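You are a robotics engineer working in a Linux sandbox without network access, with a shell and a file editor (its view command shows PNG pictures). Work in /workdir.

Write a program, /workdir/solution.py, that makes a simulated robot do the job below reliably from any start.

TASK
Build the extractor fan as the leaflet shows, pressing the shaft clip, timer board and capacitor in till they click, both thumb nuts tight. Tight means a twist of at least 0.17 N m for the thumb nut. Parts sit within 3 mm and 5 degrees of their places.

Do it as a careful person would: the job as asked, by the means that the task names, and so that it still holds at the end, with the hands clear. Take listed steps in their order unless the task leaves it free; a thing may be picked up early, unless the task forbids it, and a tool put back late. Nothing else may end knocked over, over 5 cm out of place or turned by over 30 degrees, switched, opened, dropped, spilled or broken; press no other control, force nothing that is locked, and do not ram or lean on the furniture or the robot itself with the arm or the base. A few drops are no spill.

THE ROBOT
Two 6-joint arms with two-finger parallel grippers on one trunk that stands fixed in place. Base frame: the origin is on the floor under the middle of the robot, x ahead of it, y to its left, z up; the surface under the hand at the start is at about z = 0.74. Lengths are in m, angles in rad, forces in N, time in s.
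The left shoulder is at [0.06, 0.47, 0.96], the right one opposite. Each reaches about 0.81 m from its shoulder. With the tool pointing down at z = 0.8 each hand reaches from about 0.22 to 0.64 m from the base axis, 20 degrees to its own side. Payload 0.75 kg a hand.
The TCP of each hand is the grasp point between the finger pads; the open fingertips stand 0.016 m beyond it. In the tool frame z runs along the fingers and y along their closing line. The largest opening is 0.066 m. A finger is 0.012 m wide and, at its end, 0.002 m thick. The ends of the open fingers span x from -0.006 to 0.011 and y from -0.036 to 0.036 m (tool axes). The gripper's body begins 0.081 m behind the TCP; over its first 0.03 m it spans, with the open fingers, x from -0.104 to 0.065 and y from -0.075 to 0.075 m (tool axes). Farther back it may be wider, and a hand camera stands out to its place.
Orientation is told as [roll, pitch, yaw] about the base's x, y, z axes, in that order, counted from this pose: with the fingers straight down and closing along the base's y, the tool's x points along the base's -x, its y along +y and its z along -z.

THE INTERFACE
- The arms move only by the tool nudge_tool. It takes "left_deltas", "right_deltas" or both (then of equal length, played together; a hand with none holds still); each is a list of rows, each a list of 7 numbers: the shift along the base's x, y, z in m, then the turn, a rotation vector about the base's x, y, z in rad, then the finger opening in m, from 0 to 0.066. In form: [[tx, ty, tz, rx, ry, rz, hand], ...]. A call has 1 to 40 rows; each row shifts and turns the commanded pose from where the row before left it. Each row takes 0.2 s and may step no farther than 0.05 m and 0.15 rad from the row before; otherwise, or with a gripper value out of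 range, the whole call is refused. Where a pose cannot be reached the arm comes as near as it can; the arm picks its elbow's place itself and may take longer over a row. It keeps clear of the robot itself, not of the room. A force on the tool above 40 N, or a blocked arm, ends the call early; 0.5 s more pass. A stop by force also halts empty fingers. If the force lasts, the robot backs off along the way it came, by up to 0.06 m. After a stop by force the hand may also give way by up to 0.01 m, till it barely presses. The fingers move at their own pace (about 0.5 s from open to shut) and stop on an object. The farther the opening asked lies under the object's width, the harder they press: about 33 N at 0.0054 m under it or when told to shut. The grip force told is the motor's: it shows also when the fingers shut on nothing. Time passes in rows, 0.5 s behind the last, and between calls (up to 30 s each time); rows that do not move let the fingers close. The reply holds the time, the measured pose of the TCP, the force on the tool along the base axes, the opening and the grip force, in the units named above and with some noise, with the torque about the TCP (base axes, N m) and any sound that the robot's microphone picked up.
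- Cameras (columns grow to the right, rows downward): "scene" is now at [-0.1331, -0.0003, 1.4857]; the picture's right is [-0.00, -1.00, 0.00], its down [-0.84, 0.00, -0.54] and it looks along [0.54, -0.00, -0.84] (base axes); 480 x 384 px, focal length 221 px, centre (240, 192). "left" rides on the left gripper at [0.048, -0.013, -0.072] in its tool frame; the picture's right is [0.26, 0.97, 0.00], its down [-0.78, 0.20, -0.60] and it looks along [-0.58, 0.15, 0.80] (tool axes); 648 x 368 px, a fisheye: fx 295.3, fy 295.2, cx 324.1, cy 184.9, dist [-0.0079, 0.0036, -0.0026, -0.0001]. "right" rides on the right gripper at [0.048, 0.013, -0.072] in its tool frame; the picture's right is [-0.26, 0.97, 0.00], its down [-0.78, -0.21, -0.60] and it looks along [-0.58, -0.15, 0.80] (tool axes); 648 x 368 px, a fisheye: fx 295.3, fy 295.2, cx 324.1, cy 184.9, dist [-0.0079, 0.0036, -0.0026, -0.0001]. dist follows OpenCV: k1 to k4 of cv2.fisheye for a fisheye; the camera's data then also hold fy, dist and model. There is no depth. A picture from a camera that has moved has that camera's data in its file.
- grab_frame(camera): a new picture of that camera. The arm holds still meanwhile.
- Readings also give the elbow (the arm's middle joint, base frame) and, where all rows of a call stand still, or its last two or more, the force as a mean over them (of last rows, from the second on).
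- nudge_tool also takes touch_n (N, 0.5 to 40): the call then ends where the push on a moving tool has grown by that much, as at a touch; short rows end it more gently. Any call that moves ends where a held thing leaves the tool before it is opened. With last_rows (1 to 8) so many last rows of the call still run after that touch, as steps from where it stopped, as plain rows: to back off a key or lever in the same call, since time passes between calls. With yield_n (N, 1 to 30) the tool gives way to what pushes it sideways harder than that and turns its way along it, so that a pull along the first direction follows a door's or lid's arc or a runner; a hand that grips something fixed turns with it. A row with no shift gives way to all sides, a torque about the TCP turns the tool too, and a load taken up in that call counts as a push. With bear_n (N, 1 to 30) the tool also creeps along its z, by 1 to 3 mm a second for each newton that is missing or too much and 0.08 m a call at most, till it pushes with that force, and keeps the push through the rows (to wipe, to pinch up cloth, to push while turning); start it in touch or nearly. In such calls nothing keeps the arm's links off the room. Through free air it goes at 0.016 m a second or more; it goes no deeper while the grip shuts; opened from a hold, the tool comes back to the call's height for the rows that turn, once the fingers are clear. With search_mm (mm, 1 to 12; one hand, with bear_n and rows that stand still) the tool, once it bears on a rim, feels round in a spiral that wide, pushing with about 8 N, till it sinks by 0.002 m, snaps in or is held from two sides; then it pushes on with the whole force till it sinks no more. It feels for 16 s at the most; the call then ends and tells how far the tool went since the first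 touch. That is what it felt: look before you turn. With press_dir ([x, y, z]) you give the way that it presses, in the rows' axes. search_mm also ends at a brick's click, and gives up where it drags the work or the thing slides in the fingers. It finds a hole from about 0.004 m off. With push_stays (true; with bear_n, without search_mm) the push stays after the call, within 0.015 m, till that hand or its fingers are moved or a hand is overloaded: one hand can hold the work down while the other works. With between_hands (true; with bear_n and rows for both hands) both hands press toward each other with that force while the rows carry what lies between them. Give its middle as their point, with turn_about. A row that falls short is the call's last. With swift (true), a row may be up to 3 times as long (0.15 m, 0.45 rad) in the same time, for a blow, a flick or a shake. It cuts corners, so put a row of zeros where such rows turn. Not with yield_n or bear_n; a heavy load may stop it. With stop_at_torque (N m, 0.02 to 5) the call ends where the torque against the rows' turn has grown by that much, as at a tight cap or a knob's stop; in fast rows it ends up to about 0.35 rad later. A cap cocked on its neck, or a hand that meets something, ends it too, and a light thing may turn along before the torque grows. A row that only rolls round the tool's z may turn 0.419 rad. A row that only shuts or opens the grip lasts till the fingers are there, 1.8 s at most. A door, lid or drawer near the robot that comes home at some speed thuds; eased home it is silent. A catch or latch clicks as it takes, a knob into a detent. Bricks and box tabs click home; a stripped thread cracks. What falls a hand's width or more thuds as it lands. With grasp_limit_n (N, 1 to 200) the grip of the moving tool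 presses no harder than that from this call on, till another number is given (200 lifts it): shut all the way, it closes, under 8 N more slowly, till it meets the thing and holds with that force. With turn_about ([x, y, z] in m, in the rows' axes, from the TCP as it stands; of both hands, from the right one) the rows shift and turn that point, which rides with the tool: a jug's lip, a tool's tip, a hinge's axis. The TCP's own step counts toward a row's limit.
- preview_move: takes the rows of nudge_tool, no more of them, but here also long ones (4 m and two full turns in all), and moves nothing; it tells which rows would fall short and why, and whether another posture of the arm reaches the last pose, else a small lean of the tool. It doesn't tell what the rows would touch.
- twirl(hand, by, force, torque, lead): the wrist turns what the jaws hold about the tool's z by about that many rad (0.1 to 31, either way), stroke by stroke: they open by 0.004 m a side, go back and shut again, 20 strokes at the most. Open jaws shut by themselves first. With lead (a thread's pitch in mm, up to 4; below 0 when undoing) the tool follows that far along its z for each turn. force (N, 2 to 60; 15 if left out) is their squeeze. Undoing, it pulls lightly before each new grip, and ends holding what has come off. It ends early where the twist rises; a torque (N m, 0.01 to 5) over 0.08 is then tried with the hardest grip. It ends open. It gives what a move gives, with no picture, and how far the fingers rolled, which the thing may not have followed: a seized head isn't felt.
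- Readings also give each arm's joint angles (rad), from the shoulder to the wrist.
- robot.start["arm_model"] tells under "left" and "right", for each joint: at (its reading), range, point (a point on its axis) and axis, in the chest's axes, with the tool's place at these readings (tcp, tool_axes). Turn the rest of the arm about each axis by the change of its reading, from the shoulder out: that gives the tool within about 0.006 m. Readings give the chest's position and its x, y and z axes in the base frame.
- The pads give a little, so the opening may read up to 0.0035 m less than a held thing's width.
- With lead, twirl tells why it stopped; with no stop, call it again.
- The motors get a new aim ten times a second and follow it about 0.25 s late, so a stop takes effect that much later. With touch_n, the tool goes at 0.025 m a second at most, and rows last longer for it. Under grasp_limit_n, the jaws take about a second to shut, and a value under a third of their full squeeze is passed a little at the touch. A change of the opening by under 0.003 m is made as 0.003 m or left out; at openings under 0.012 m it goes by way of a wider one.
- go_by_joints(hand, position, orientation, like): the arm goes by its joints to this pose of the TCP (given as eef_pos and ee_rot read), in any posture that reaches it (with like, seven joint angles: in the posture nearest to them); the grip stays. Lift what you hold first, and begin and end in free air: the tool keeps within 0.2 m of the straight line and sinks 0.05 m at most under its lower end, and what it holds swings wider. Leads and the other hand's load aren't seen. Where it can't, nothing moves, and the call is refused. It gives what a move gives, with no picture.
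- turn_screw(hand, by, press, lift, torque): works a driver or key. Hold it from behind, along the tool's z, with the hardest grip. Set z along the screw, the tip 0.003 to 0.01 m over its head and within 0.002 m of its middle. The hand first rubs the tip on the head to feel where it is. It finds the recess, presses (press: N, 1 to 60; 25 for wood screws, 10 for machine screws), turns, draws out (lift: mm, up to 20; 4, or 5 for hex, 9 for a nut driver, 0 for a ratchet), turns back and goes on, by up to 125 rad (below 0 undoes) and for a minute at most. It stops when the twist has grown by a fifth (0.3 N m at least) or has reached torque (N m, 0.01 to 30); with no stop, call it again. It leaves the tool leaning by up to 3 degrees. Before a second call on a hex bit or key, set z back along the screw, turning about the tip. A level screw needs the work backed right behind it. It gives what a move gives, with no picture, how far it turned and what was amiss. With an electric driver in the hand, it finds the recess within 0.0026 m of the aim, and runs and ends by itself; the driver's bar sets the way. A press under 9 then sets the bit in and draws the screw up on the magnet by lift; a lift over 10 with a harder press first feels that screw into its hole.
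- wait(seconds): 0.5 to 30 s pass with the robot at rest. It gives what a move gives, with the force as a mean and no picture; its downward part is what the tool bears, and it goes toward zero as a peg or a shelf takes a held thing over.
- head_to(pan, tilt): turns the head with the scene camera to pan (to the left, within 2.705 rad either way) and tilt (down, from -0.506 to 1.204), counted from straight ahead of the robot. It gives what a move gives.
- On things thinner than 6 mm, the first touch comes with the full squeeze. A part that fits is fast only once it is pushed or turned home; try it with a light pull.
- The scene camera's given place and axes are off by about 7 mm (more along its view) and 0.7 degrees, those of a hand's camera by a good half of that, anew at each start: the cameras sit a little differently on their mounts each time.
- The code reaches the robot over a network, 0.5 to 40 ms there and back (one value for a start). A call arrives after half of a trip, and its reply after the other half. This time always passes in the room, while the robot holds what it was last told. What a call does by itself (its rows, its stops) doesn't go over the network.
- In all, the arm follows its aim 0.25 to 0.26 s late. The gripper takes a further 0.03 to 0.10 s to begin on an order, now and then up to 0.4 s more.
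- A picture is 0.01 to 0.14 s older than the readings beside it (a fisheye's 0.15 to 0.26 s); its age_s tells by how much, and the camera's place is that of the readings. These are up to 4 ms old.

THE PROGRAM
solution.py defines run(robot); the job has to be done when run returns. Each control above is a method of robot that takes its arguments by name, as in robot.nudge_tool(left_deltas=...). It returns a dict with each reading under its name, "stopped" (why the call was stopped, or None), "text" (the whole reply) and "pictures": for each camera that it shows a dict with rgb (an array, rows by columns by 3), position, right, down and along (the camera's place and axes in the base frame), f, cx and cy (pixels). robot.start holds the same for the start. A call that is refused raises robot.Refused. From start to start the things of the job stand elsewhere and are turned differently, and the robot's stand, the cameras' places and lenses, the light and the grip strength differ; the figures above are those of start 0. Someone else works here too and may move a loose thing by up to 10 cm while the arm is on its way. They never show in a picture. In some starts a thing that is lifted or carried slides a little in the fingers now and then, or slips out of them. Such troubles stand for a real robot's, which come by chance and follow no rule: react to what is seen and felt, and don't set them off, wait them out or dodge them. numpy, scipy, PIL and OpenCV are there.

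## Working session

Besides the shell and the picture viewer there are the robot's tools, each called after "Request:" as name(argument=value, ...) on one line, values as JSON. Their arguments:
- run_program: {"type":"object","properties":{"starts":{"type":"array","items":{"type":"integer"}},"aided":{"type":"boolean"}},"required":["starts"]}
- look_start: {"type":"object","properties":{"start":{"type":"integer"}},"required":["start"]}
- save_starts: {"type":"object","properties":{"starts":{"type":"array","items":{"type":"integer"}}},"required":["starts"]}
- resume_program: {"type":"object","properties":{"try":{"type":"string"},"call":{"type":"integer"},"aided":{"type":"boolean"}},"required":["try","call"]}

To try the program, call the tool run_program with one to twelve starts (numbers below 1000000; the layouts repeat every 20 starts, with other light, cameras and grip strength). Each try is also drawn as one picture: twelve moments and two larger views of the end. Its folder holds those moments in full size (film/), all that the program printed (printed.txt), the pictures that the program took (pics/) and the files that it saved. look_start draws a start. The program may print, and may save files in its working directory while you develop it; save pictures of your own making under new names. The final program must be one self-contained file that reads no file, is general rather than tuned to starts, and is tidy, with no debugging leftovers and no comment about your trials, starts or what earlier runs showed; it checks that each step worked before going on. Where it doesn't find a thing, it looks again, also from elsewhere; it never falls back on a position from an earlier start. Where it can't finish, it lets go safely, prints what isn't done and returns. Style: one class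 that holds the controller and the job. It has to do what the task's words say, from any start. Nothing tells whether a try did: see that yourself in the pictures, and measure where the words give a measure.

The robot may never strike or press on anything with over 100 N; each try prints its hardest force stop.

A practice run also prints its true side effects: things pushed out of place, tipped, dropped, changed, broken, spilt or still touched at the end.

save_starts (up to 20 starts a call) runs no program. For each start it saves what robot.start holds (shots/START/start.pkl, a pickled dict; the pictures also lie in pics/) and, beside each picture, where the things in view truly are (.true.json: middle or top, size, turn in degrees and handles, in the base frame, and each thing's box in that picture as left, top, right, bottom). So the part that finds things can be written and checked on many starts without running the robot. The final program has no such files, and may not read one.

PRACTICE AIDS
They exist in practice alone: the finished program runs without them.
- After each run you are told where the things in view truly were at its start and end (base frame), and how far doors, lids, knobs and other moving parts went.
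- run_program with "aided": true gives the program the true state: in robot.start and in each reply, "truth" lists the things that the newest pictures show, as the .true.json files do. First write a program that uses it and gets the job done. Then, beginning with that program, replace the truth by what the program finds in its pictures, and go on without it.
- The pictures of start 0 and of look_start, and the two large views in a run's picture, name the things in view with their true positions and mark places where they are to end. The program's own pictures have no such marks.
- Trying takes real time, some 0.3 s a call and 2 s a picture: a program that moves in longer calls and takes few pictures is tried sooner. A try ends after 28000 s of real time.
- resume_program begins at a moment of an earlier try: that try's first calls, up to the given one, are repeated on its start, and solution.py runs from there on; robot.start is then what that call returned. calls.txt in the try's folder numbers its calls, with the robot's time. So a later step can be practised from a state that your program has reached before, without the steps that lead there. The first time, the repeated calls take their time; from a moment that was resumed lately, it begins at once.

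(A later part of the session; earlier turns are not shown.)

```bash
cd /workdir && ls && wc -l src/*.py && cat build.py && cat dev/full.py && cat dev/hooks.py
```

```text
build.py
cal12.pkl
cal16.pkl
cal17.pkl
cams1.pkl
cams2.pkl
core.py
dev
ds.py
dv.py
ed.py
hfit.py
lay.py
layouts.pkl
lib0.py
pfit.py
pics
runs
shots
show.py
sm.py
solution.py
src
src_old1
st.sh
start0
t1.py
t10.py
t11.py
t12.py
t13.py
t14.py
t15.py
t16.py
t17.py
t18.py
t19.py
t2.py
t20.py
t21.py
t22.py
t23.py
t24.py
t25.py
t26.py
t27.py
t28.py
t29.py
t3.py
t30.py
t31.py
t32.py
t33.py
t34.py
t35.py
t36.py
t4.py
t40.py
t41.py
t42.py
t43.py
t44.py
t45.py
t46.py
t47.py
t48.py
t5.py
t6.py
t7.py
t8.py
t9.py
trk0.py
truth.py
tv.py
vis0.py
  230 src/a_geom.py
  172 src/b_shapes.py
  183 src/c_fit.py
  139 src/cc_parts.py
  277 src/d_robot.py
  172 src/dd_survey.py
  152 src/de_plan.py
  194 src/e_handle.py
  262 src/f_job.py
 1781 total
"""python3 build.py [dev/eX.py [runs/RUN/stateN.pkl]]"""
import sys,glob,re,base64,zlib
src=''.join(open(f).read() for f in sorted(glob.glob('src/*.py'))).replace('#INIT\n','')
open('core.py','w').write(src)
if len(sys.argv)>1:
    src=src+open('dev/hooks.py').read()+open(sys.argv[1]).read()
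    src+='\nSTATE=%r\n'%(base64.b64encode(zlib.compress(open(sys.argv[2],'rb').read())) if len(sys.argv)>2 else None)
open('solution.py','w').write(src); compile(src,'solution.py','exec')
def experiment(b):
    """whole job with truth logging where available"""
    persist=b.persist
    def p(step,*a):
        b.log('=====',step.__name__,*a); b.state(f'state{b.n}.pkl')
        try: persist(step,*a)
        except b.Failed as e: b.log('FAILED',e); raise
        if a: true_rel(b,a[0])
        if a and a[0]=='filter':
            for n in ('mount','flap','motor','impeller','clip','board','capacitor','ring'): true_rel(b,n)
        if step.__name__=='find_parts' and b.truth:
            T={}
            for v in b.views:
                b.truth=v['truth']
                for n in b.where:
                    if b.tr(kind_of(n)): T[n]=min([(round(norm(apply(b.where[n],footprint(n).mean(0))[:2]-c[:2]))) for c,_,_ in b.tr(kind_of(n))]+[T.get(n,999)])
            b.log('errors',T)
    b.persist=p
    b.build()

import pickle, time, traceback
np.set_printoptions(precision=2,suppress=True,linewidth=220)
NAMES={'fan housing':'housing','draught flap':'flap','rubber motor mount':'mount','fan motor':'motor','blue impeller':'impeller','grey inlet ring':'ring','round lint filter':'filter','grille cover':'cover','red shaft clip':'clip','timer board':'board','capacitor':'capacitor','thumb nut':'nut','small slotted holder':'holder','leaflet':'leaflet'}
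class Dev(FanBuilder):
    def __init__(self,robot):
        self.f=open('out.txt','w'); self.n=0; self.views=[]; self.truth=robot.start.get('truth',[]); self.t0=time.process_time()
        super().__init__(robot)
    def log(self,*a): print('[%d %.0fs]'%(self.n,self.reading['t']),*[round(float(x),2) if isinstance(x,(float,np.floating)) else x for x in a],file=self.f,flush=True)
    def call(self,control,**k):
        r=super().call(control,**k); self.n+=1
        if control=='grab_frame': self.pic={a:b for a,b in r['pictures'][k['camera']].items() if a!='rgb'}
        if r.get('truth'): self.truth=r['truth']
        if control!='grab_frame':
            odd=[l for l in r['text'].split('\n') if l and not l.startswith(('t:','left_','right_','chest','head','left joints','right joints'))]
            if odd or r['stopped']: self.log('  !!',control,r['stopped'],odd)
        return r
    def look(self,hand,*a,**k):
        v=super().look(hand,*a,**k); v['n']=self.n; v['pic']=self.pic; v['read']={a:b for a,b in self.reading.items() if a.startswith(hand)}
        import copy
        self.views.append({**{a:b for a,b in v.items() if a not in('features','fingers','rgb','tints','shown')},'jpg':cv2.imencode('.png',v['rgb'])[1],'truth':self.truth,'where':copy.deepcopy(self.where),'held':copy.deepcopy(self.held),'fitted':list(self.fitted)})
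        return v
    def tr(self,name):
        return [(np.array(t['centre'])*1000,t['yaw'],t['tilt']) for t in self.truth if NAMES.get(t['name'])==name]
    def true_place(self,name,i=0):
        c,yaw,tilt=self.tr(name)[i]; yaw=np.radians(yaw)
        if name=='housing': return flat(c[0],c[1],yaw)@pose((0,-11.5,0))
        return flat(c[0],c[1],yaw,750. if name in('flap','board') else TABLE)
    def save(self):
        self.log('cpu',time.process_time()-self.t0)
        pickle.dump(dict(views=self.views,zero=self.zero,merr=self.mount_error,mount=self.mount,lag=self.lag,chain=self.chain),open('views.pkl','wb'))
    def state(self,name):
        pickle.dump({k:v for k,v in self.__dict__.items() if k not in('robot','f','views','reading','persist')}|{'reading':{a:b for a,b in self.reading.items() if a not in('pictures','truth')}},open(name,'wb'))
def _note(self,*w):
    out=[]
    for x in w:
        if isinstance(x,dict): out+=[x['change'][:3],np.degrees(x['change'][3:]),'found %.0f match %.2f'%(x['found'],x['match'])]; self.views[-1].setdefault('fits',[]).append((w[1],x['place']))
        else: out.append(x)
    self.log(*out)
Dev.note=_note
def calib(b,h):
    H=b.where['housing']; c=H[:3,3]; az=bearing(h,c)
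    for dh,lean,back,z in ((0,0.1,40,170),(0.9,0.0,20,140),(-0.9,0.0,20,140),(0,0.5,110,130),(0.7,0.45,90,150),(-0.7,0.45,90,150),(1.9,0,10,140),(-1.9,0,10,140)):
        hd=az+dh; T0=tool_at(c+[0,0,z]-back*np.array([np.cos(hd),np.sin(hd),0]),hd,lean); T=within_reach(h,T0)
        if not np.isfinite(strain(h,T[None])[0]) or (norm(T-T0)>60 and abs(dh)>1): continue
        b.travel(h,T); v=b.look(h); n=sum(s['hand']==h for s in b.sightings)
        ok=b.sight_housing(v,(10,10,6,3,3,3) if n<3 else (3,3,3,1,1,1),3000 if n<3 else 600)
        if not ok: b.log('sight failed',dh,lean)
    b.log(h,b.zero[h]*1000,b.mount_error[h][:3],b.mount_error[h][3:]*1000,b.where['housing'][:2,3],norm(b.calibrate(),axis=1))
def take_truth(b):
    for n in NAMES.values():
        for i,(c,yaw,tilt) in enumerate(b.tr(n)):
            if n=='leaflet': continue
            T=b.true_place(n,i)
            if n=='capacitor': T=T@pose((0,0,12.5),(0,np.pi/2,0))@pose((0,0,-27))
            if n=='board': T=T@pose((-5.5,0,0),(0,0.02,0))
            k=n
            if n=='nut': k='nut 1' if 'nut 1' not in b.where or norm(b.where['nut 1'][:2,3]-T[:2,3])<5 else 'nut 2'
            b.where.setdefault(k,T)
def aided_start(b):
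    take_truth(b)
    for h in HANDS: b.park(h)
    for h in HANDS:
        for y in(100,400):
            b.travel(h,tool_at((380,y if h=='left' else -y,1020),0,0.2)); b.look(h); take_truth(b)
        b.park(h)
    b.log(sorted(b.where))
def run(robot):
    if STATE:
        import base64,zlib
        b=Dev.__new__(Dev); d=pickle.loads(zlib.decompress(base64.b64decode(STATE)))
        b.__dict__.update(d); b.robot=robot; b.f=open('out.txt','w'); b.views=[]; b.reading={**d.get('reading',{}),**robot.start}; b.t0=time.process_time()
        if 'left_eef_pos' not in b.reading: b.reading.update(robot.wait(seconds=0.5)); b.n+=1
    else: b=Dev(robot)
    try: experiment(b)
    except Exception: b.log(traceback.format_exc()); print('EXC',traceback.format_exc()[-300:])
    b.save()
def true_rel(b,n):
    if b.tr(kind_of(n)) and b.tr('housing'):
        for c,yaw,tilt in b.tr(kind_of(n)): b.log('TRUE',n,apply(inv(b.true_place('housing')),c),round(yaw-b.tr('housing')[0][1]),tilt,'H',b.tr('housing')[0][:2])
MID={'housing':(0,11.5,42),'flap':(0,0,31),'mount':(0,0,8.6),'motor':(0,0,23),'impeller':(0,0,10.5),'ring':(0,0,7),'filter':(0,0,7),'cover':(0,0,20.4),'clip':(0,0,6),'board':(5.6,0,29),'capacitor':(0,0,27),'nut':(0,0,7)}
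def _check(self,hand,view):
    FanBuilder.check_hold(self,hand,view)
    n,hold=self.held[hand]; P=view['tool']@hold; c=apply(P,MID[kind_of(n)]); T=self.tr(kind_of(n))
    if T:
        t=min(T,key=lambda t:norm(t[0]-c)); e=c-t[0]
        if n!='housing' and self.tr('housing') and norm(c[:2]-self.where['housing'][:2,3])<130:
            F=dict(self.views[-1].get('fits',[])); e[:2]-=(apply(self.where['housing'],MID['housing'])-self.tr('housing')[0][0])[:2]
        else: e[:2]=0
        self.log('inhand',n,'below tcp',view['tool'][2,3]-t[0][2],'tilt',t[2],np.degrees(tilt_of(P)),'err',e,'w',self.width(hand))
Dev.check_hold=_check
```

```bash
cd /workdir && cat src/f_job.py
```

```text
    # ------------------------------------------------------------ the job

    def place_housing(self):
        """Brings the housing to where the hands get at all its seats."""
        for _ in range(3):
            stand, in_way = self.choose_stand()
            if stand is self.where["housing"]:
                return
            for name in in_way:
                self.put_aside(name, stand, SHAPES["housing"]["solids"])
            self.set_down(self.bring("housing", stand, False), stand)
            self.housing_moves += 1
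            for hand in HANDS:
                self.study_housing(hand, SIDES[:5])
            if not any(s["stand"] == self.housing_moves for s in self.sightings):
                raise self.Lost("housing")
            self.weed_sightings()
            if np.isfinite(self.judge_stand(self.where["housing"])[0]):
                return
        raise self.Failed("the housing could not be brought within reach")

    def preview_seat(self, hand, grip):
        """Measures the housing from where the hand will be with the cover, which then hides it."""
        tool = self.options(hand, "cover", self.seat("cover"), self.maps("cover"), [grip], 8.0)[1][0]
        if not self.spot_housing(self.look_from(hand, within_reach(hand, raised(tool, 45))), (4, 4, 1, 0.3, 0.3, 2)):
            raise self.Lost("housing")

    def insert(self, hand, name):
        """Lowers the held part into its seat, feeling round if it lands on the edge; gives the tool's pose there."""
        point, entry, _ = SEATS[name]
        turn = inv(self.seat(name)) @ self.posed(hand, self.seat(name))

        def target(height, shift=np.zeros(3)):
            return pose(shift + (0, 0, height)) @ self.seat(name) @ turn @ inv(self.held[hand][1])

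        self.travel(hand, within_reach(hand, target(max(entry + 24, 76 - point[2]))))
        for sigma in ((4, 4, 1, 0.3, 0.3, 2), (1, 1, 0.5, 0.2, 0.2, 0.5)):
            view = self.look(hand)
            self.check_hold(hand, view)
            if name != "cover" and not self.spot_housing(view, sigma):
                raise self.Lost("housing")
            self.settle(hand, target(entry + 12), 1.0, 2)
            self.settle(hand, target(entry + 4), 0.4, 5, self.held[hand][1][:3, 3])
        self.clicked = False
        for shift in PECKS:
            if shift.any():
                self.move(hand, raised(self.tool(hand), 4), 2)
                self.settle(hand, target(entry + 3, shift), 0.4, 4, self.held[hand][1][:3, 3])
            if norm((self.tool(hand) - target(0, shift))[:2, 3]) > 3:
                raise self.Failed(f"the hand does not get over the seat of the {name}")
            gap = self.lower(hand, target(-2, shift)) - 2
            if gap > entry - 4:
                gap = self.bear(hand, target(0, shift), 10)
            self.note("inserted", name, shift, gap)
            if gap < entry - 3.5 or self.clicked:
                return target(0, shift)
        raise self.Failed(f"the {name} does not go into its seat")

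    def level_mount(self, hand, tool):
        """Presses the mount down all round, by taking its wall on the far side and on the near side again."""
        across = 2 * (self.seat("mount")[:3, 3] - apply(tool, (2, 0, TIP))) @ tool[:3, 1] * tool[:3, 1]
        for side in (pose(across) @ tool, tool):
            self.settle(hand, raised(side, 18), 0.6, 4)
            self.move(hand, raised(side, 3.5), 4)
            self.settle(hand, raised(side, 3.5), 0.8, 2)
            self.grip(hand, 0, HANDLING["mount"][2])
            gap = self.bear(hand, side, SEATS["mount"][2])
            self.note("tamped", "mount", gap, self.width(hand))
            self.let_go(hand)

    def tamp(self, name):
        """Presses on a part with the fingertips till it clicks."""
        ways, maps = tampers(name), self.maps(name)
        costs = [self.options(hand, "housing", self.where["housing"], maps, ways, 0.0, 12.0)[0] for hand in HANDS]
        if not np.isfinite(np.min(costs)):
            raise self.Failed(f"no hand gets at the {name} to press it in")
        side, way = divmod(np.argmin(costs), len(ways))
        hand, tool = HANDS[side], ways[way][0]
        view = self.look_from(hand, within_reach(hand, raised(self.where["housing"] @ tool, max(30, 105 - tool[2, 3]))))
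        if not self.spot_housing(view, (3, 3, 1, 0.3, 0.3, 2)):
            raise self.Lost("housing")
        tool = self.where["housing"] @ tool
        self.grip(hand, 0, 200)
        self.settle(hand, raised(tool, 9), 0.5)
        self.lower(hand, raised(tool, -2), 4, 3)
        gap = self.bear(hand, tool, 31)
        self.note("tamped", name, gap, self.clicked)
        self.let_go(hand)

    def is_seated(self, hand, name):
        """Looks at a part that has been let go, from elsewhere too if need be; tells whether it is in its seat."""
        self.grip(hand, OPEN)
        place, height = self.where[name], SEATS[name][1] if name in CLICKING else 4
        for turn in (None, 0.0, 1.2, -1.2):
            tool = None if turn is None else self.vantage(hand, place[:3, 3], turn, 0, 170)
            view = self.look(hand) if tool is None else self.look_from(hand, tool)
            self.spot_housing(view, (2, 2, 1, 0.3, 0.3, 1))
            if self.spot(view, name, (1.5, 1.5, 1, 1.5, 1.5, 1.5), 0.3):
                error = inv(self.seat(name)) @ self.where[name]
                self.note("seated", name, error[:3, 3], np.degrees(tilt_of(error)))
                if norm(error[:2, 3]) < 4 and -4 < error[2, 3] < height and tilt_of(error) < 0.12:
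                    return True
        return False

    def put_in(self, name):
        """Fetches a part, puts it into its seat and presses on it; gives the hand that did it."""
        hand = next((h for h in HANDS if self.held[h]), None) or self.bring(name, self.seat(name), True)
        tool = self.insert(hand, name)
        gap = self.bear(hand, tool, SEATS[name][2])
        if gap > 2.5 and name not in ("mount", *NUTS):
            gap = self.bear(hand, tool, 26)
        self.note("pressed", name, gap, self.clicked)
        self.release(hand)
        self.fitted.append(name)
        if name == "mount":
            self.level_mount(hand, tool)
        return hand

    def install(self, name):
        """Fits a part, anew if it does not sit right, and sees to it that it clicks if it should."""
        for _ in range(3):
            hand = nearest_hand(self.where[name][:3, 3]) if name in self.fitted else self.put_in(name)
            if self.is_seated(hand, name) or self.clicked:
                break
            self.note("NOT SEATED", name)
            if not self.turned.get(name):
                self.fitted.remove(name)
        else:
            raise self.Failed(f"the {name} is not in its seat")
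        for _ in range(2):
            if name in CLICKING and not self.clicked:
                self.tamp(name)
        if name in CLICKING and not self.clicked:
            raise self.Failed(f"the {name} does not click")

    def brace(self, name):
        """Lets one hand hold the fan by the other stud; gives the hand that is to turn this nut."""
        costs, maps = self.nut_work(name, self.where["housing"][None])[0], self.maps(*NUTS)
        tools = self.where["housing"] @ braces(name)
        costs += [0 if headroom(maps[2], apply(tool, HAND_SKIN)) > 12 else np.inf for tool in tools]
        if not np.isfinite(costs.min()):
            raise self.Failed(f"the hands don't get at {name} together")
        side, way = divmod(costs.argmin(), len(tools))
        hand = HANDS[1 - side]
        if not self.spot_housing(self.look_from(hand, within_reach(hand, raised(tools[way], 30))), (4, 4, 3, 0.3, 0.3, 2)):
            raise self.Lost("housing")
        tool = self.where["housing"] @ braces(name)[way]
        self.opening[hand] = 38.0
        self.settle(hand, raised(tool, 15), 0.8, 4)
        self.settle(hand, tool, 0.8, 4)
        self.grip(hand, 0, 200)
        self.note("brace", hand, costs.min(), lean_of(tool), self.width(hand), self.tool(hand)[:3, 3] - tool[:3, 3])
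        self.press(hand, self.tool(hand), 9)
        return OTHER[hand]

    def roll(self, hand, point, start, end, learn=False):
        """Rolls the upright tool about a point from one spin to another; tells whether nothing stopped it."""
        spins = np.linspace(start, end, 2 + int(abs(end - start) / 0.14))[1:]
        return self.drive(hand, self.course(hand, [upright(hand, point, spin) for spin in spins]), learn=learn)

    def sight_nut(self, hand, name):
        """Looks at the cover from above a nut; gives the point at which the tool takes the nut."""
        point = apply(self.where["housing"], SEATS[name][0])
        inward = self.where["housing"][:2, 3] - point[:2]
        spin = np.clip(wrap(np.arctan2(inward[1], inward[0]) - bearing(hand, point)), -STROKE, STROKE)
        self.opening[hand] = OPEN
        self.travel(hand, upright(hand, point + 55 * UP, spin))
        if not self.spot_housing(self.look(hand), (4, 4, 3, 0.3, 0.3, 1.5)):
            raise self.Lost("housing")
        self.opening[hand] = 38.0
        self.roll(hand, point + 45 * UP, spin, STROKE + 0.5, True)
        return apply(self.where["housing"], SEATS[name][0]) + 14.5 * UP

    def stroke(self, hand, name, point, idle):
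        """Turns a nut as far as the wrist goes; tells whether the fingers got there before it held them back."""
        spin, twists = STROKE, self.twists[name]
        twists.append(0.0)
        while spin > 0.01 - STROKE:
            step = min(0.15 if max(twists) > 0.13 else 0.3 if self.turned[name] > 32 else 1.1, spin + STROKE)
            if not self.roll(hand, point, spin, spin - step):
                return False
            spin, self.turned[name] = spin - step, self.turned[name] + step
            twist = self.reading[hand + "_torque"][2] - idle
            twists[-1] = max(twists[-1], twist)
            self.note("turn", name, self.turned[name], spin, twist, self.width(hand), self.tool(hand)[:3, 3] - point, self.reading[OTHER[hand] + "_mean force"])
            slipping = twists[-1] > max(twist + 0.06, 0.16) or norm((self.tool(hand)[:3, 3] - point)[:2]) > 3.2
            if twist > TIGHT or slipping:
                return False
        return True

    def is_tight(self, name):
        """Whether a nut has taken the full twist once, or nearly that in two grips."""
        return any(twist > TIGHT for twist in self.twists[name]) or sum(twist > SNUG for twist in self.twists[name]) > 1

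    def screw(self, hand, name):
        """Turns a nut, stroke by stroke, till it is tight or the fingers keep slipping."""
        point = middle = self.sight_nut(hand, name)
        self.roll(hand, point + 18 * UP, STROKE + 0.5, STROKE)
        idle, slips = np.mean([self.call("wait", seconds=0.5)[hand + "_torque"][2] for _ in range(8)]), 0
        while self.turned[name] < 70 and slips < 3:
            self.settle(hand, upright(hand, middle, STROKE), 0.6, 4)
            if self.grip(hand, 0, 200) < 19:
                self.note("slipped", self.width(hand))
                return
            if self.stroke(hand, name, point, idle):
                middle = np.r_[apply(self.tool(hand), (0, 0, 8))[:2], point[2]]
            else:
                slips += 1
            if self.is_tight(name):
                return
            self.grip(hand, 38)
            self.roll(hand, middle, wrap(heading_of(self.tool(hand)) - bearing(hand, point)), STROKE, True)

    def fasten(self, name):
        """Puts a thumb nut on its stud and screws it tight while the other hand holds the fan."""
        for _ in range(4):
            self.install(name)
            hand = self.brace(name)
            try:
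                self.screw(hand, name)
            finally:
                for each in (hand, OTHER[hand]):
                    self.let_go(each, 14)
                self.where[name] = self.seat(name)
            self.note("tightened", name, np.array(self.twists[name][-4:]), max(self.twists[name], default=0.0))
            if self.is_tight(name):
                return
        raise self.Failed(f"the {name} does not get tight")

    def persist(self, step, *arguments):
        """Does a step; looks for whatever goes astray in it and tries again."""
        for _ in range(5):
            try:
                return step(*arguments)
            except self.Lost as lost:
                self.note("LOST", lost.args[0])
                self.find_again(lost.args[0])
        raise self.Failed("things keep going astray")

    def withdraw(self):
        """Puts down what is still held and takes both hands away."""
        for hand in HANDS:
            try:
                if self.held[hand]:
                    self.set_down(hand, self.source[hand])
                self.park(hand)
            except self.Failed as reason:
                print(f"The {hand} hand could not withdraw: {reason}")

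    def build(self):
        steps = [("finding the parts", self.find_parts), ("placing the housing", self.place_housing),
                 *[(f"fitting the {name}", self.fasten if name in NUTS else self.install, name) for name in SEATS]]
        for number, (_, *step) in enumerate(steps):
            try:
                self.persist(*step)
            except self.Failed as reason:
                print(f"Stopped, as {reason}. Not done: {', '.join(label for label, *_ in steps[number:])}.")
                break
        else:
            print("The fan is built.")
        self.withdraw()
```

```bash
cd /workdir && cat src/cc_parts.py src/d_robot.py
```

```text
# ---------------------------------------------------------------- how the parts are held and where they go
# Per part: the width between the fingers, the height of the fingertips on it, the squeeze (N), and in how many
# turns about its axis it is the same.
HANDLING = {"housing": (4, 40, 200, 1), "mount": (4, 10, 15, 24), "flap": (3, 51, 200, 1), "motor": (6, 25, 200, 24),
            "impeller": (16, 5, 200, 24), "clip": (15, 2.5, 200, 24), "capacitor": (25, 36, 200, 24),
            "board": (1.6, 43, 200, 1), "ring": (52, 4.5, 20, 24), "filter": (58, 4, 20, 24),
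            "cover": (34.5, 28.5, 200, 2), "nut": (24, 3, 200, 24)}
# Per part, in the leaflet's order: where it sits in the housing, how far above that it first meets its seat,
# and how hard it is pressed in (N).
SEATS = {"mount": ((*AXIS, 4), 8, 10), "flap": ((-48.9, 64.1, 4), 47, 8), "motor": ((*AXIS, 4), 18, 18),
         "impeller": ((*AXIS, 26), 24, 12), "clip": ((*AXIS, 41), 9, 20), "board": ((60, -34, 6), 13, 20),
         "capacitor": ((*SOCKET, 4), 17, 20), "ring": ((*AXIS, 50.3), 6, 5), "filter": ((*AXIS, 53), 12, 5),
         "cover": ((0, 0, 46), 15, 6), "nut 1": ((*STUDS[0], 77.3), 7, 3), "nut 2": ((*STUDS[1], 77.3), 7, 3)}
CLICKING = ("clip", "board", "capacitor")
NUTS = ("nut 1", "nut 2")
# Per part, in the order in which they are looked for: its colour against the table's (warmth, greenness,
# brightness), a radius that it fills, one that it leaves free, and the height at which that holds.
LOOKS = {"housing": ((-0.53, -0.04, 0.4), 70, 125, 30), "cover": ((-0.53, -0.04, 0.6), 72, 122, 22),
         "board": ((-0.5, 0.23, 0), 10, 32, 50), "flap": ((0.35, 0.16, 0.15), 10, 32, 45),
         "ring": ((-0.6, -0.05, 0.3), 50, 57, 3), "impeller": ((-1.2, -0.03, 0.1), 34, 44, 12),
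         "filter": ((-0.55, -0.04, 0.5), 25, 33, 12), "capacitor": ((-0.55, -0.05, 0.65), 15, 33, 15),
         "mount": ((-0.4, -0.05, -0.55), 23, 29, 10), "clip": ((0.4, -0.42, 0), 6, 12, 7),
         "nut": ((-0.55, -0.04, 0.6), 10, 17, 10), "motor": ((-0.42, -0.05, 0.3), 17, 24, 16)}
PARTS = (*list(LOOKS)[:-2], *NUTS, "motor")
# For parts whose outline is the same both ways round: the half turn, points on the marked face, its normal, and
# weights and a bias that make a number of its colour: positive for the marked face, negative for the plain one.
MARKS = {"capacitor": (pose((0, 0, 54), (np.pi, 0, 0)), circle(5, 54, count=8), UP, (0, 0, -2), -1.2),
         "board": (pose(turn=(0, 0, np.pi)), corners((1,), (-16, -12, -8, 8, 12, 16), (21, 25, 29)), (1, 0, 0),
                   (0, -5, 0), 1.5)}
# How far a part may lie from where it was taken (mm and degrees along and about the tool's axes), and after a slide.
PLAY = {"housing": (3, 1, 2, 2, 4, 4), "cover": (0.8, 0.6, 1, 1, 1.5, 1.5), "mount": (1, 0.6, 1, 1.5, 2, 1.5)}
FIRM, SLIDE = (0.6, 0.5, 0.9, 0.5, 1, 0.5), (2.5, 0, 5, 0, 12, 0)
RELAY_COST, LEEWAY = 1.5, 3.0
TIGHT, SNUG, STROKE, PITCH, THREAD = 0.28, 0.215, 2.2, 0.8, 5.0
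PECKS = np.vstack([np.zeros(3), circle(1.0, count=5), circle(2.0, count=8)])
LEANS = (0, 0.2, 0.4, 0.6, 0.75, 0.9)
SURVEY = ((290, 100, -0.3), (440, 170, -0.2), (540, 280, 0.15), (440, 380, -0.3), (440, 560, -0.3), (290, 500, -0.3))
SIDES = ((0, 0.1), (0, 0.5), (0.7, 0.45), (0.9, 0), (1.9, 0), (-0.7, 0.45), (-0.9, 0), (-1.9, 0))
LYING = pose((0, 0, 12.5), (0, np.pi / 2, 0)) @ pose((0, 0, -27))
PLATFORM = [box((0, 200), (-620, 620), (0, 98))]
LEAFLET = [box((x, x + 20), (-700, 500), (0, 2 * (x - 750))) for x in range(770, 900, 20)]


def kind_of(name):
    return name.split()[0]


@cache
def footprint(name):
    """Points on a part's outside, close enough together to check it against the map."""
    points = np.vstack([corner for _, corner in SHAPES[kind_of(name)]["solids"]])
    low, high = points.min(0), points.max(0)
    grid = corners(*[np.linspace(a, b, int((b - a) / 10) + 2) for a, b in zip(low[:2], high[:2])], (low[2], high[2]))
    if name != "holder" and HANDLING[kind_of(name)][3] > 2:
        grid = np.vstack([grid[norm(grid[:, :2], axis=1) < high[0]], circle(high[0], low[2], count=24),
                          circle(high[0], high[2], count=24)])
    return grid


def pinch(tips, heading, lean, ahead=2.0):
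    """The tool pose that has the pads round an upright line, with the fingertips reaching down to this point of it."""
    return tool_at(tips + (7 * np.cos(lean) + 5.5 * abs(np.sin(lean))) * UP, heading, lean) @ pose((-ahead, 0, -9))


@cache
def grasps(name):
    """The ways to hold a part: the tool's pose in the part's frame, the width between the fingers and a cost."""
    kind = kind_of(name)
    width, tips = HANDLING[kind][:2]

    def grasp(x, y, heading, lean, cost=0.0):
        return pinch((x, y, tips), heading, lean, 0 if kind == "nut" else 2), width, cost

    if kind == "housing":
        return [grasp(AXIS[0] + 54 * np.cos(a), 54 * np.sin(a), a + side, lean, 1.5 * a * a)
                for a in np.linspace(-0.9, 0.9, 7) for side in (-np.pi / 2, np.pi / 2) for lean in LEANS[:5]]
    if kind in ("flap", "board"):
        along = 0 if kind == "flap" else np.pi / 2
        return [grasp(0, 0, along + flip, lean) for flip in (0, np.pi) for lean in (-0.4, -0.2, *LEANS[:5])]
    if kind == "capacitor":
        tip, slopes = pose((-2, 0, -10)), np.radians((-142, -135, -125, -110, -90, -70, -55, -45, -38))
        return [grasp(0, 0, 0, 0),
                *[(tool_at((0, 0, z), 0, side * slope) @ tip, width, abs(z - 30) / 40)
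                  for z in (30, 14, 44) for slope in slopes for side in (-1, 1)],
                *[(pose((0, 0, 27), (0, 0, turn)) @ pose(turn=(side * np.pi / 2, 0, 0)) @ tip, 54, 0.5)
                  for turn in (0, np.pi / 24) for side in (-1, 1)],
                *[(pose((0, 0, z), (skew, 0, 0)) @ tool_at((0, 0, 0), 0, slope) @ tip, 54, 3 + 3 * abs(skew))
                  for z in (14, 40) for skew in (-0.8, -0.4, 0.4, 0.8) for slope in (*slopes[[0, -1]], *-slopes[[0, -1]])]]
    if kind == "mount":
        return [grasp(0, 21, 0, lean) for lean in LEANS]
    if kind == "cover":
        return [grasp(0, 0, heading, lean) for heading in np.arange(12) * np.pi / 12 for lean in (*LEANS, 1.0)]
    return [grasp(0, 0, 0, lean) for lean in LEANS]


def tampers(name):
    """The ways to press on a fitted part with the shut fingertips, as grasps of the housing."""
    top = np.add(SEATS[name][0], footprint(name)[:, 2].max() * UP)
    headings = (0, np.pi) if name == "board" else np.arange(12) * np.pi / 6
    return [(tool_at(top, heading, lean) @ pose((-2, 0, -TIP)), 0.0, 0.0) for heading in headings for lean in (0, 0.2)]


@cache
def braces(name):
    """Tool poses in the housing's frame that hold the other stud, out of the way of a hand that turns this nut."""
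    x, y, _ = SEATS[name][0]
    tools = [pinch((-x, -y, 75.3), heading, lean) for heading in np.arange(24) * np.pi / 12 for lean in (0.2, 0.4, 0.6, 0.75)]
    return np.array([tool for tool in tools if norm(apply(tool, HAND_SKIN)[:, :2] - (x, y), axis=1).min() > 132])


def equivalents(name, place):
    count = HANDLING[kind_of(name)][3]
    return np.array([place @ pose(turn=(0, 0, 2 * np.pi * i / count)) for i in range(count)])


def rests(name, x, y):
    """The ways in which a part can lie at a spot on the table."""
    turns = np.arange(12) * np.pi / 6
    if name == "capacitor":
        return [flat(x, y)] + [flat(x, y, yaw) @ LYING for yaw in turns]
    if name in ("cover", "housing"):
        return [flat(x, y, yaw) for yaw in turns[:6 if name == "cover" else 12]]
    return [] if name in ("flap", "board") else [flat(x, y)]


def free_places(name, heights):
    """Places on the table, within reach, where a part could be put down."""
    heights, step = widened(heights, 22), 60 if name in ("cover", "housing", "capacitor") else 30
    places = [place for x in range(240, 560, step) for y in range(-420, 421, step) for place in rests(name, x, y)]
    return [place for place in places if headroom(heights, apply(place, footprint(name))) > -1]


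def stances(name, x, y):
    """The ways in which a part may be found at a spot."""
    if name in ("flap", "board"):
        return [flat(x, y, yaw, TABLE + 10) for yaw in np.arange(6) * np.pi / 6]
    return rests(name, x, y)[:7] if name == "capacitor" else rests(name, x, y)

class FanBuilder:
    """Drives both arms, keeps track of the parts and builds the fan."""

    class Failed(Exception):
        """A step did not work."""

    class Lost(Failed):
        """The named thing is not where it should be."""

    def __init__(self, robot):
        self.robot = robot
        self.reading = dict(robot.start)
        self.chain = {hand: self.read_chain(hand) for hand in HANDS}
        self.zero = {hand: np.zeros(6) for hand in HANDS}
        self.mount = {hand: self.read_mount(hand) for hand in HANDS}
        self.mount_error = {hand: np.zeros(6) for hand in HANDS}
        self.aim = {hand: pose(self.read_pose(hand)[:3, 3]) @ TOOL_DOWN for hand in HANDS}
        self.opening = {hand: OPEN for hand in HANDS}
        self.lag = {hand: np.array([[0, -6, 2, 0, -20, 0], [5.5, 13, 7, 2.5, 2.5, 5]]).T / 1000 for hand in HANDS}
        self.lag_doubt = {hand: np.tile(np.diag([0.01, 0.003]) ** 2, (6, 1, 1)) for hand in HANDS}
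        self.sightings = []
        self.housing_moves = 0
        self.clicked = False
        self.where = {}
        self.fitted = []
        self.turned = dict.fromkeys(NUTS, 0.0)
        self.twists = {name: [] for name in NUTS}
        self.held = dict.fromkeys(HANDS)
        self.taken = dict.fromkeys(HANDS)
        self.source = dict.fromkeys(HANDS)
#INIT

    # ------------------------------------------------------------ kinematics

    def read_chain(self, hand):
        arm = self.reading["arm_model"][hand]
        chest = np.eye(4)
        chest[:3, :3] = np.transpose(self.reading["chest axes"])
        chest[:3, 3] = np.multiply(self.reading["chest position"], 1000)
        tool = pose(np.multiply(arm["tcp"], 1000), Rotation.from_matrix(np.transpose(arm["tool_axes"])).as_rotvec())
        axes = np.array(arm["axis"])[JOINTS] @ chest[:3, :3].T
        return {"at": np.array(arm["at"])[JOINTS], "range": np.array(arm["range"])[JOINTS], "tool": chest @ tool,
                "points": apply(chest, np.array(arm["point"])[JOINTS] * 1000), "axes": axes / norm(axes, axis=1)[:, None]}

    def read_pose(self, hand):
        turn = Rotation.from_euler("xyz", self.reading[hand + "_ee_rot"]).as_rotvec()
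        return pose(np.multiply(self.reading[hand + "_eef_pos"], 1000), turn) @ TOOL_DOWN

    def read_mount(self, hand):
        picture = self.reading["pictures"][hand]
        turn = Rotation.from_matrix(np.transpose([picture[key] for key in ("right", "down", "along")])).as_rotvec()
        return inv(self.read_pose(hand)) @ pose(np.multiply(picture["position"], 1000), turn)

    def forward(self, hand, joints):
        """The tool pose at these joint angles, and its Jacobian."""
        chain = self.chain[hand]
        moved, points, axes = np.eye(4), np.empty((6, 3)), np.empty((6, 3))
        for i, angle in enumerate(joints - chain["at"]):
            points[i], axes[i] = apply(moved, chain["points"][i]), moved[:3, :3] @ chain["axes"][i]
            step = pose(turn=axes[i] * angle)
            step[:3, 3] = points[i] - step[:3, :3] @ points[i]
            moved = step @ moved
        tool = moved @ chain["tool"]
        return tool, np.vstack([np.cross(axes, tool[:3, 3] - points).T, axes.T])

    def solve(self, hand, target, joints):
        """Joint angles near the given ones for a tool pose, and by how much they miss it."""
        weights = np.array([1, 1, 1, 200, 200, 200])
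        low, high = self.chain[hand]["range"].T
        for _ in range(30):
            tool, jacobian = self.forward(hand, joints)
            miss = np.r_[target[:3, 3] - tool[:3, 3], cv2.Rodrigues(target[:3, :3] @ tool[:3, :3].T)[0][:, 0]] * weights
            if norm(miss) < 0.02:
                break
            jacobian = jacobian * weights[:, None]
            step = np.linalg.solve(jacobian.T @ jacobian + 20 * np.eye(6), jacobian.T @ miss)
            joints = np.clip(joints + step * min(1, 0.4 / np.abs(step).max()), low + 0.01, high - 0.01)
        return joints, norm(miss)

    def joints(self, hand):
        """The joint angles as the motors tell them."""
        return self.solve(hand, self.read_pose(hand), np.array(self.reading[hand + "_joint angles"])[JOINTS])[0]

    def tool(self, hand):
        """Where the tool truly is."""
        return self.forward(hand, self.joints(hand) + self.zero[hand])[0]

    def width(self, hand):
        return self.reading[hand + "_width"] * 1000

    # ------------------------------------------------------------ motion

    def call(self, control, **arguments):
        try:
            reply = getattr(self.robot, control)(**arguments)
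        except self.robot.Refused as refusal:
            raise self.Failed(f"{control} was refused: {refusal}") from refusal
        self.reading.update(reply)
        self.clicked |= any(text.startswith("heard") and "snap" in text for text in reply["text"].split("\n"))
        return reply

    def resync(self, hand):
        """Takes up the commanded pose again after the robot has changed it by itself."""
        self.aim[hand] = self.forward(hand, self.joints(hand) + self.lag[hand][:, 0])[0]
        self.lag_doubt[hand][:, 0, 0] += 0.02 ** 2

    def send(self, hand, aims, **options):
        """Commands these poses one after the other; tells whether all of them were played."""
        rows, last = [], self.aim[hand]
        for aim in aims:
            shift, turn = (aim[:3, 3] - last[:3, 3]) / 1000, turn_of(aim @ inv(last))
            pieces = int(max(norm(shift) / 0.049, norm(turn) / 0.148)) + 1
            rows += [[*map(float, np.r_[shift, turn] / pieces), self.opening[hand] / 1000]] * pieces
            last = aim
        self.aim[hand] = last
        rows += [[0.0] * 6 + [self.opening[hand] / 1000]] * 2
        for first in range(0, len(rows), 40):
            reply = self.call("nudge_tool", **{hand + "_deltas": rows[first:first + 40]}, **options)
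            if reply["stopped"] or "out of reach" in reply["text"]:
                for each in HANDS:
                    self.resync(each)
                if self.held[hand] and "left the tool" in str(reply["stopped"]):
                    self.lose(hand)
                return False
        return True

    def drive(self, hand, course, loads=None, learn=True):
        """Follows true joint angles, leading each joint by its sag and friction and by the load it is to exert."""
        start = last = self.joints(hand) + self.zero[hand]
        side, aims = np.zeros(6), []
        for i, joints in enumerate(course):
            side = np.clip(side + (joints - last) / 0.0012, -1, 1)
            asked = joints - self.zero[hand] + self.lag[hand][:, 0] + self.lag[hand][:, 1] * side
            if loads is not None:
                asked = asked + self.forward(hand, joints)[1].T @ loads[i] / STIFFNESS
            aims.append(self.forward(hand, asked)[0])
            last = joints
        done = self.send(hand, aims)
        if done and learn:
            self.learn_lag(hand, asked, side, self.joints(hand) + self.zero[hand] - start)
        return done

    def learn_lag(self, hand, asked, side, travel):
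        """A Kalman step on each joint's sag and friction."""
        behind = asked - self.joints(hand)
        for i in range(6):
            doubt = self.lag_doubt[hand][i]
            doubt += np.diag([0.0007 ** 2 + (0.012 * norm(travel[:3])) ** 2, 0.0003 ** 2])
            way = side[i] if abs(side[i]) == 1 else np.sign(travel[i]) * (abs(travel[i]) > 0.004)
            if way:
                row = np.array([1, way])
                gain = doubt @ row / (row @ doubt @ row + 0.002 ** 2)
                self.lag[hand][i] += gain * (behind[i] - row @ self.lag[hand][i])
                self.lag[hand][i, 1] = np.clip(self.lag[hand][i, 1], 0.001, 0.04)
                doubt -= np.outer(gain, row @ doubt)

    def course(self, hand, targets):
        joints, course = self.joints(hand) + self.zero[hand], []
        for target in targets:
            joints = self.solve(hand, target, joints)[0]
            course.append(joints)
        return course

    def move(self, hand, target, pace=25.0, learn=True):
        """A straight move at so many mm a row."""
        return self.drive(hand, self.course(hand, straight(self.tool(hand), target, pace)), learn=learn)

    def settle(self, hand, target, slack=0.5, tries=6, point=(0, 0, TIP)):
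        """Corrects till the given point of the tool is within slack of where the target pose puts it."""
        for _ in range(tries):
            tool = self.tool(hand)
            miss = apply(target, point) - apply(tool, point)
            if norm(miss * (1, 1, 0.6)) < slack and norm(turn_of(target @ inv(tool))) < 0.012 + 0.01 * slack:
                return True
            self.move(hand, target)
        return False

    def travel(self, hand, target, gap=25.0):
        """Goes up, across by the joints and down to the target, clear of everything known."""
        heights, skin = widened(self.heights(), 14), np.vstack([finger_skin(self.opening[hand])[::3], HAND_SKIN])
        if self.held[hand]:
            name, hold = self.held[hand]
            skin = np.vstack([skin, apply(hold, footprint(name))])
        for _ in range(3):
            start = self.tool(hand)
            begin, end = postures(hand, np.array([within_reach(hand, start), within_reach(hand, target)]))[0]
            count = int(max(norm(target[:3, 3] - start[:3, 3]) / 30, np.abs(end - begin).max() / 0.11)) + 2
            across = [self.forward(hand, joints)[0] for joints in np.linspace(begin, end, count)]
            level = max(tool[2, 3] + gap - headroom(heights, apply(tool, skin)) for tool in across)
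            across = [within_reach(hand, raised(tool, max(level, z) - tool[2, 3]))
                      for tool, z in zip(across, np.linspace(start[2, 3], target[2, 3], count))]
            if self.drive(hand, self.course(hand, straight(start, across[0], 15) + across[1:]
                                            + straight(across[-1], target, 15))):
                return
        raise self.Failed("the arm did not get through")

    def press(self, hand, target, force, rows=3, before=0.0):
        """Aims at the target and bears down on what is in the way, from one force to another."""
        joints = self.course(hand, [target])[0]
        loads = [np.array([0, 0, -f, 0, 0, 0]) for f in np.linspace(before, force, rows + 1)[1:]]
        return self.drive(hand, [joints] * rows, loads, learn=False)

    def grip(self, hand, opening, force=None):
        self.opening[hand] = float(np.clip(opening, 0, OPEN))
        self.send(hand, [self.aim[hand]], **({} if force is None else {"grasp_limit_n": force}))
        return self.width(hand)

    # ------------------------------------------------------------ seeing and calibrating

    def look(self, hand):
        picture = self.call("grab_frame", camera=hand)["pictures"][hand]
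        view = {"hand": hand, "rgb": picture["rgb"], "features": features(picture["rgb"]), "joints": self.joints(hand),
                "lens": (picture["f"], picture["fy"], picture["cx"], picture["cy"], *picture["dist"]),
                "fingers": fingers(self.width(hand)), "width": self.width(hand)}
        view["tints"], view["shown"] = tints(self.locate_view(view))
        return view

    def camera(self, hand, joints, zero, error):
        tool = self.forward(hand, joints + zero)[0]
        return tool, tool @ pose(error[:3]) @ self.mount[hand] @ pose(turn=error[3:])

    def locate_view(self, view):
        hand = view["hand"]
        view["tool"], view["camera"] = self.camera(hand, view["joints"], self.zero[hand], self.mount_error[hand])
        return view

    def sight_housing(self, view, sigma, tries):
        """Measures the camera against the housing and keeps that for the calibration."""
        axes = pose(self.where["housing"][:3, 3] + (0, 0, 50))
        found = fit(view, SHAPES["housing"], self.where["housing"], sigma, axes, tries=tries)
        if found["match"] < 0.5 or found["found"] < 70:
            return False
        spread = inv(found["information"] * 2 + np.diag([0.01] * 3 + [100] * 3)) + np.diag([0.15] * 3 + [0.001] * 3) ** 2
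        self.sightings.append({"hand": view["hand"], "joints": view["joints"], "stand": self.housing_moves,
                               "seen": inv(view["camera"]) @ found["place"], "root": np.linalg.cholesky(inv(spread)).T})
        self.calibrate()
        return True

    def calibrate(self):
        """Finds the joints' zeros, the cameras' seats and the housing's places that fit all sightings."""
        stands = sorted({s["stand"] for s in self.sightings})
        spread = np.tile([0.02, 0.006, 0.006, 0.035, 0.03, 0.04, 2.5, 2.5, 2.5, 0.006, 0.006, 0.006], 2)
        guess = [np.r_[self.zero[hand], self.mount_error[hand]] for hand in HANDS]
        for stand in stands:
            s = next(s for s in self.sightings if s["stand"] == stand)
            hand = s["hand"]
            place = self.camera(hand, s["joints"], self.zero[hand], self.mount_error[hand])[1] @ s["seen"]
            guess.append([place[0, 3], place[1, 3], yaw_of(place)])

        def misses(x):
            out = [x[:24] / spread]
            for s in self.sightings:
                own = x[12 * HANDS.index(s["hand"]):][:12]
                seen = self.camera(s["hand"], s["joints"], own[:6], own[6:])[1] @ s["seen"]
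                true = flat(*x[24 + 3 * stands.index(s["stand"]):][:3])
                shift = apply(seen, (0, 0, 50)) - apply(true, (0, 0, 50))
                out.append(s["root"] @ np.r_[shift, cv2.Rodrigues(seen[:3, :3] @ true[:3, :3].T)[0][:, 0]])
            return np.concatenate(out)

        scale = np.r_[spread, [5, 5, 0.05] * len(stands)]
        x = least_squares(misses, np.concatenate(guess), x_scale=scale, loss="soft_l1", f_scale=2, max_nfev=15).x
        for i, hand in enumerate(HANDS):
            self.zero[hand], self.mount_error[hand] = x[12 * i:12 * i + 6], x[12 * i + 6:12 * i + 12]
        self.put("housing", flat(*x[-3:]))
        return norm(misses(x)[24:].reshape(-1, 6), axis=1)

    def weed_sightings(self):
        """Drops the sightings that don't agree with the others."""
        while self.sightings:
            errors = self.calibrate()
            worst = self.sightings[errors.argmax()]
            if errors.max() < 7 or sum(s["hand"] == worst["hand"] and s["stand"] == worst["stand"] for s in self.sightings) < 4:
                self.note("calibrated", errors, *[np.r_[self.zero[h] * 1000, self.mount_error[h][:3]] for h in HANDS])
                return
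            del self.sightings[errors.argmax()]
```

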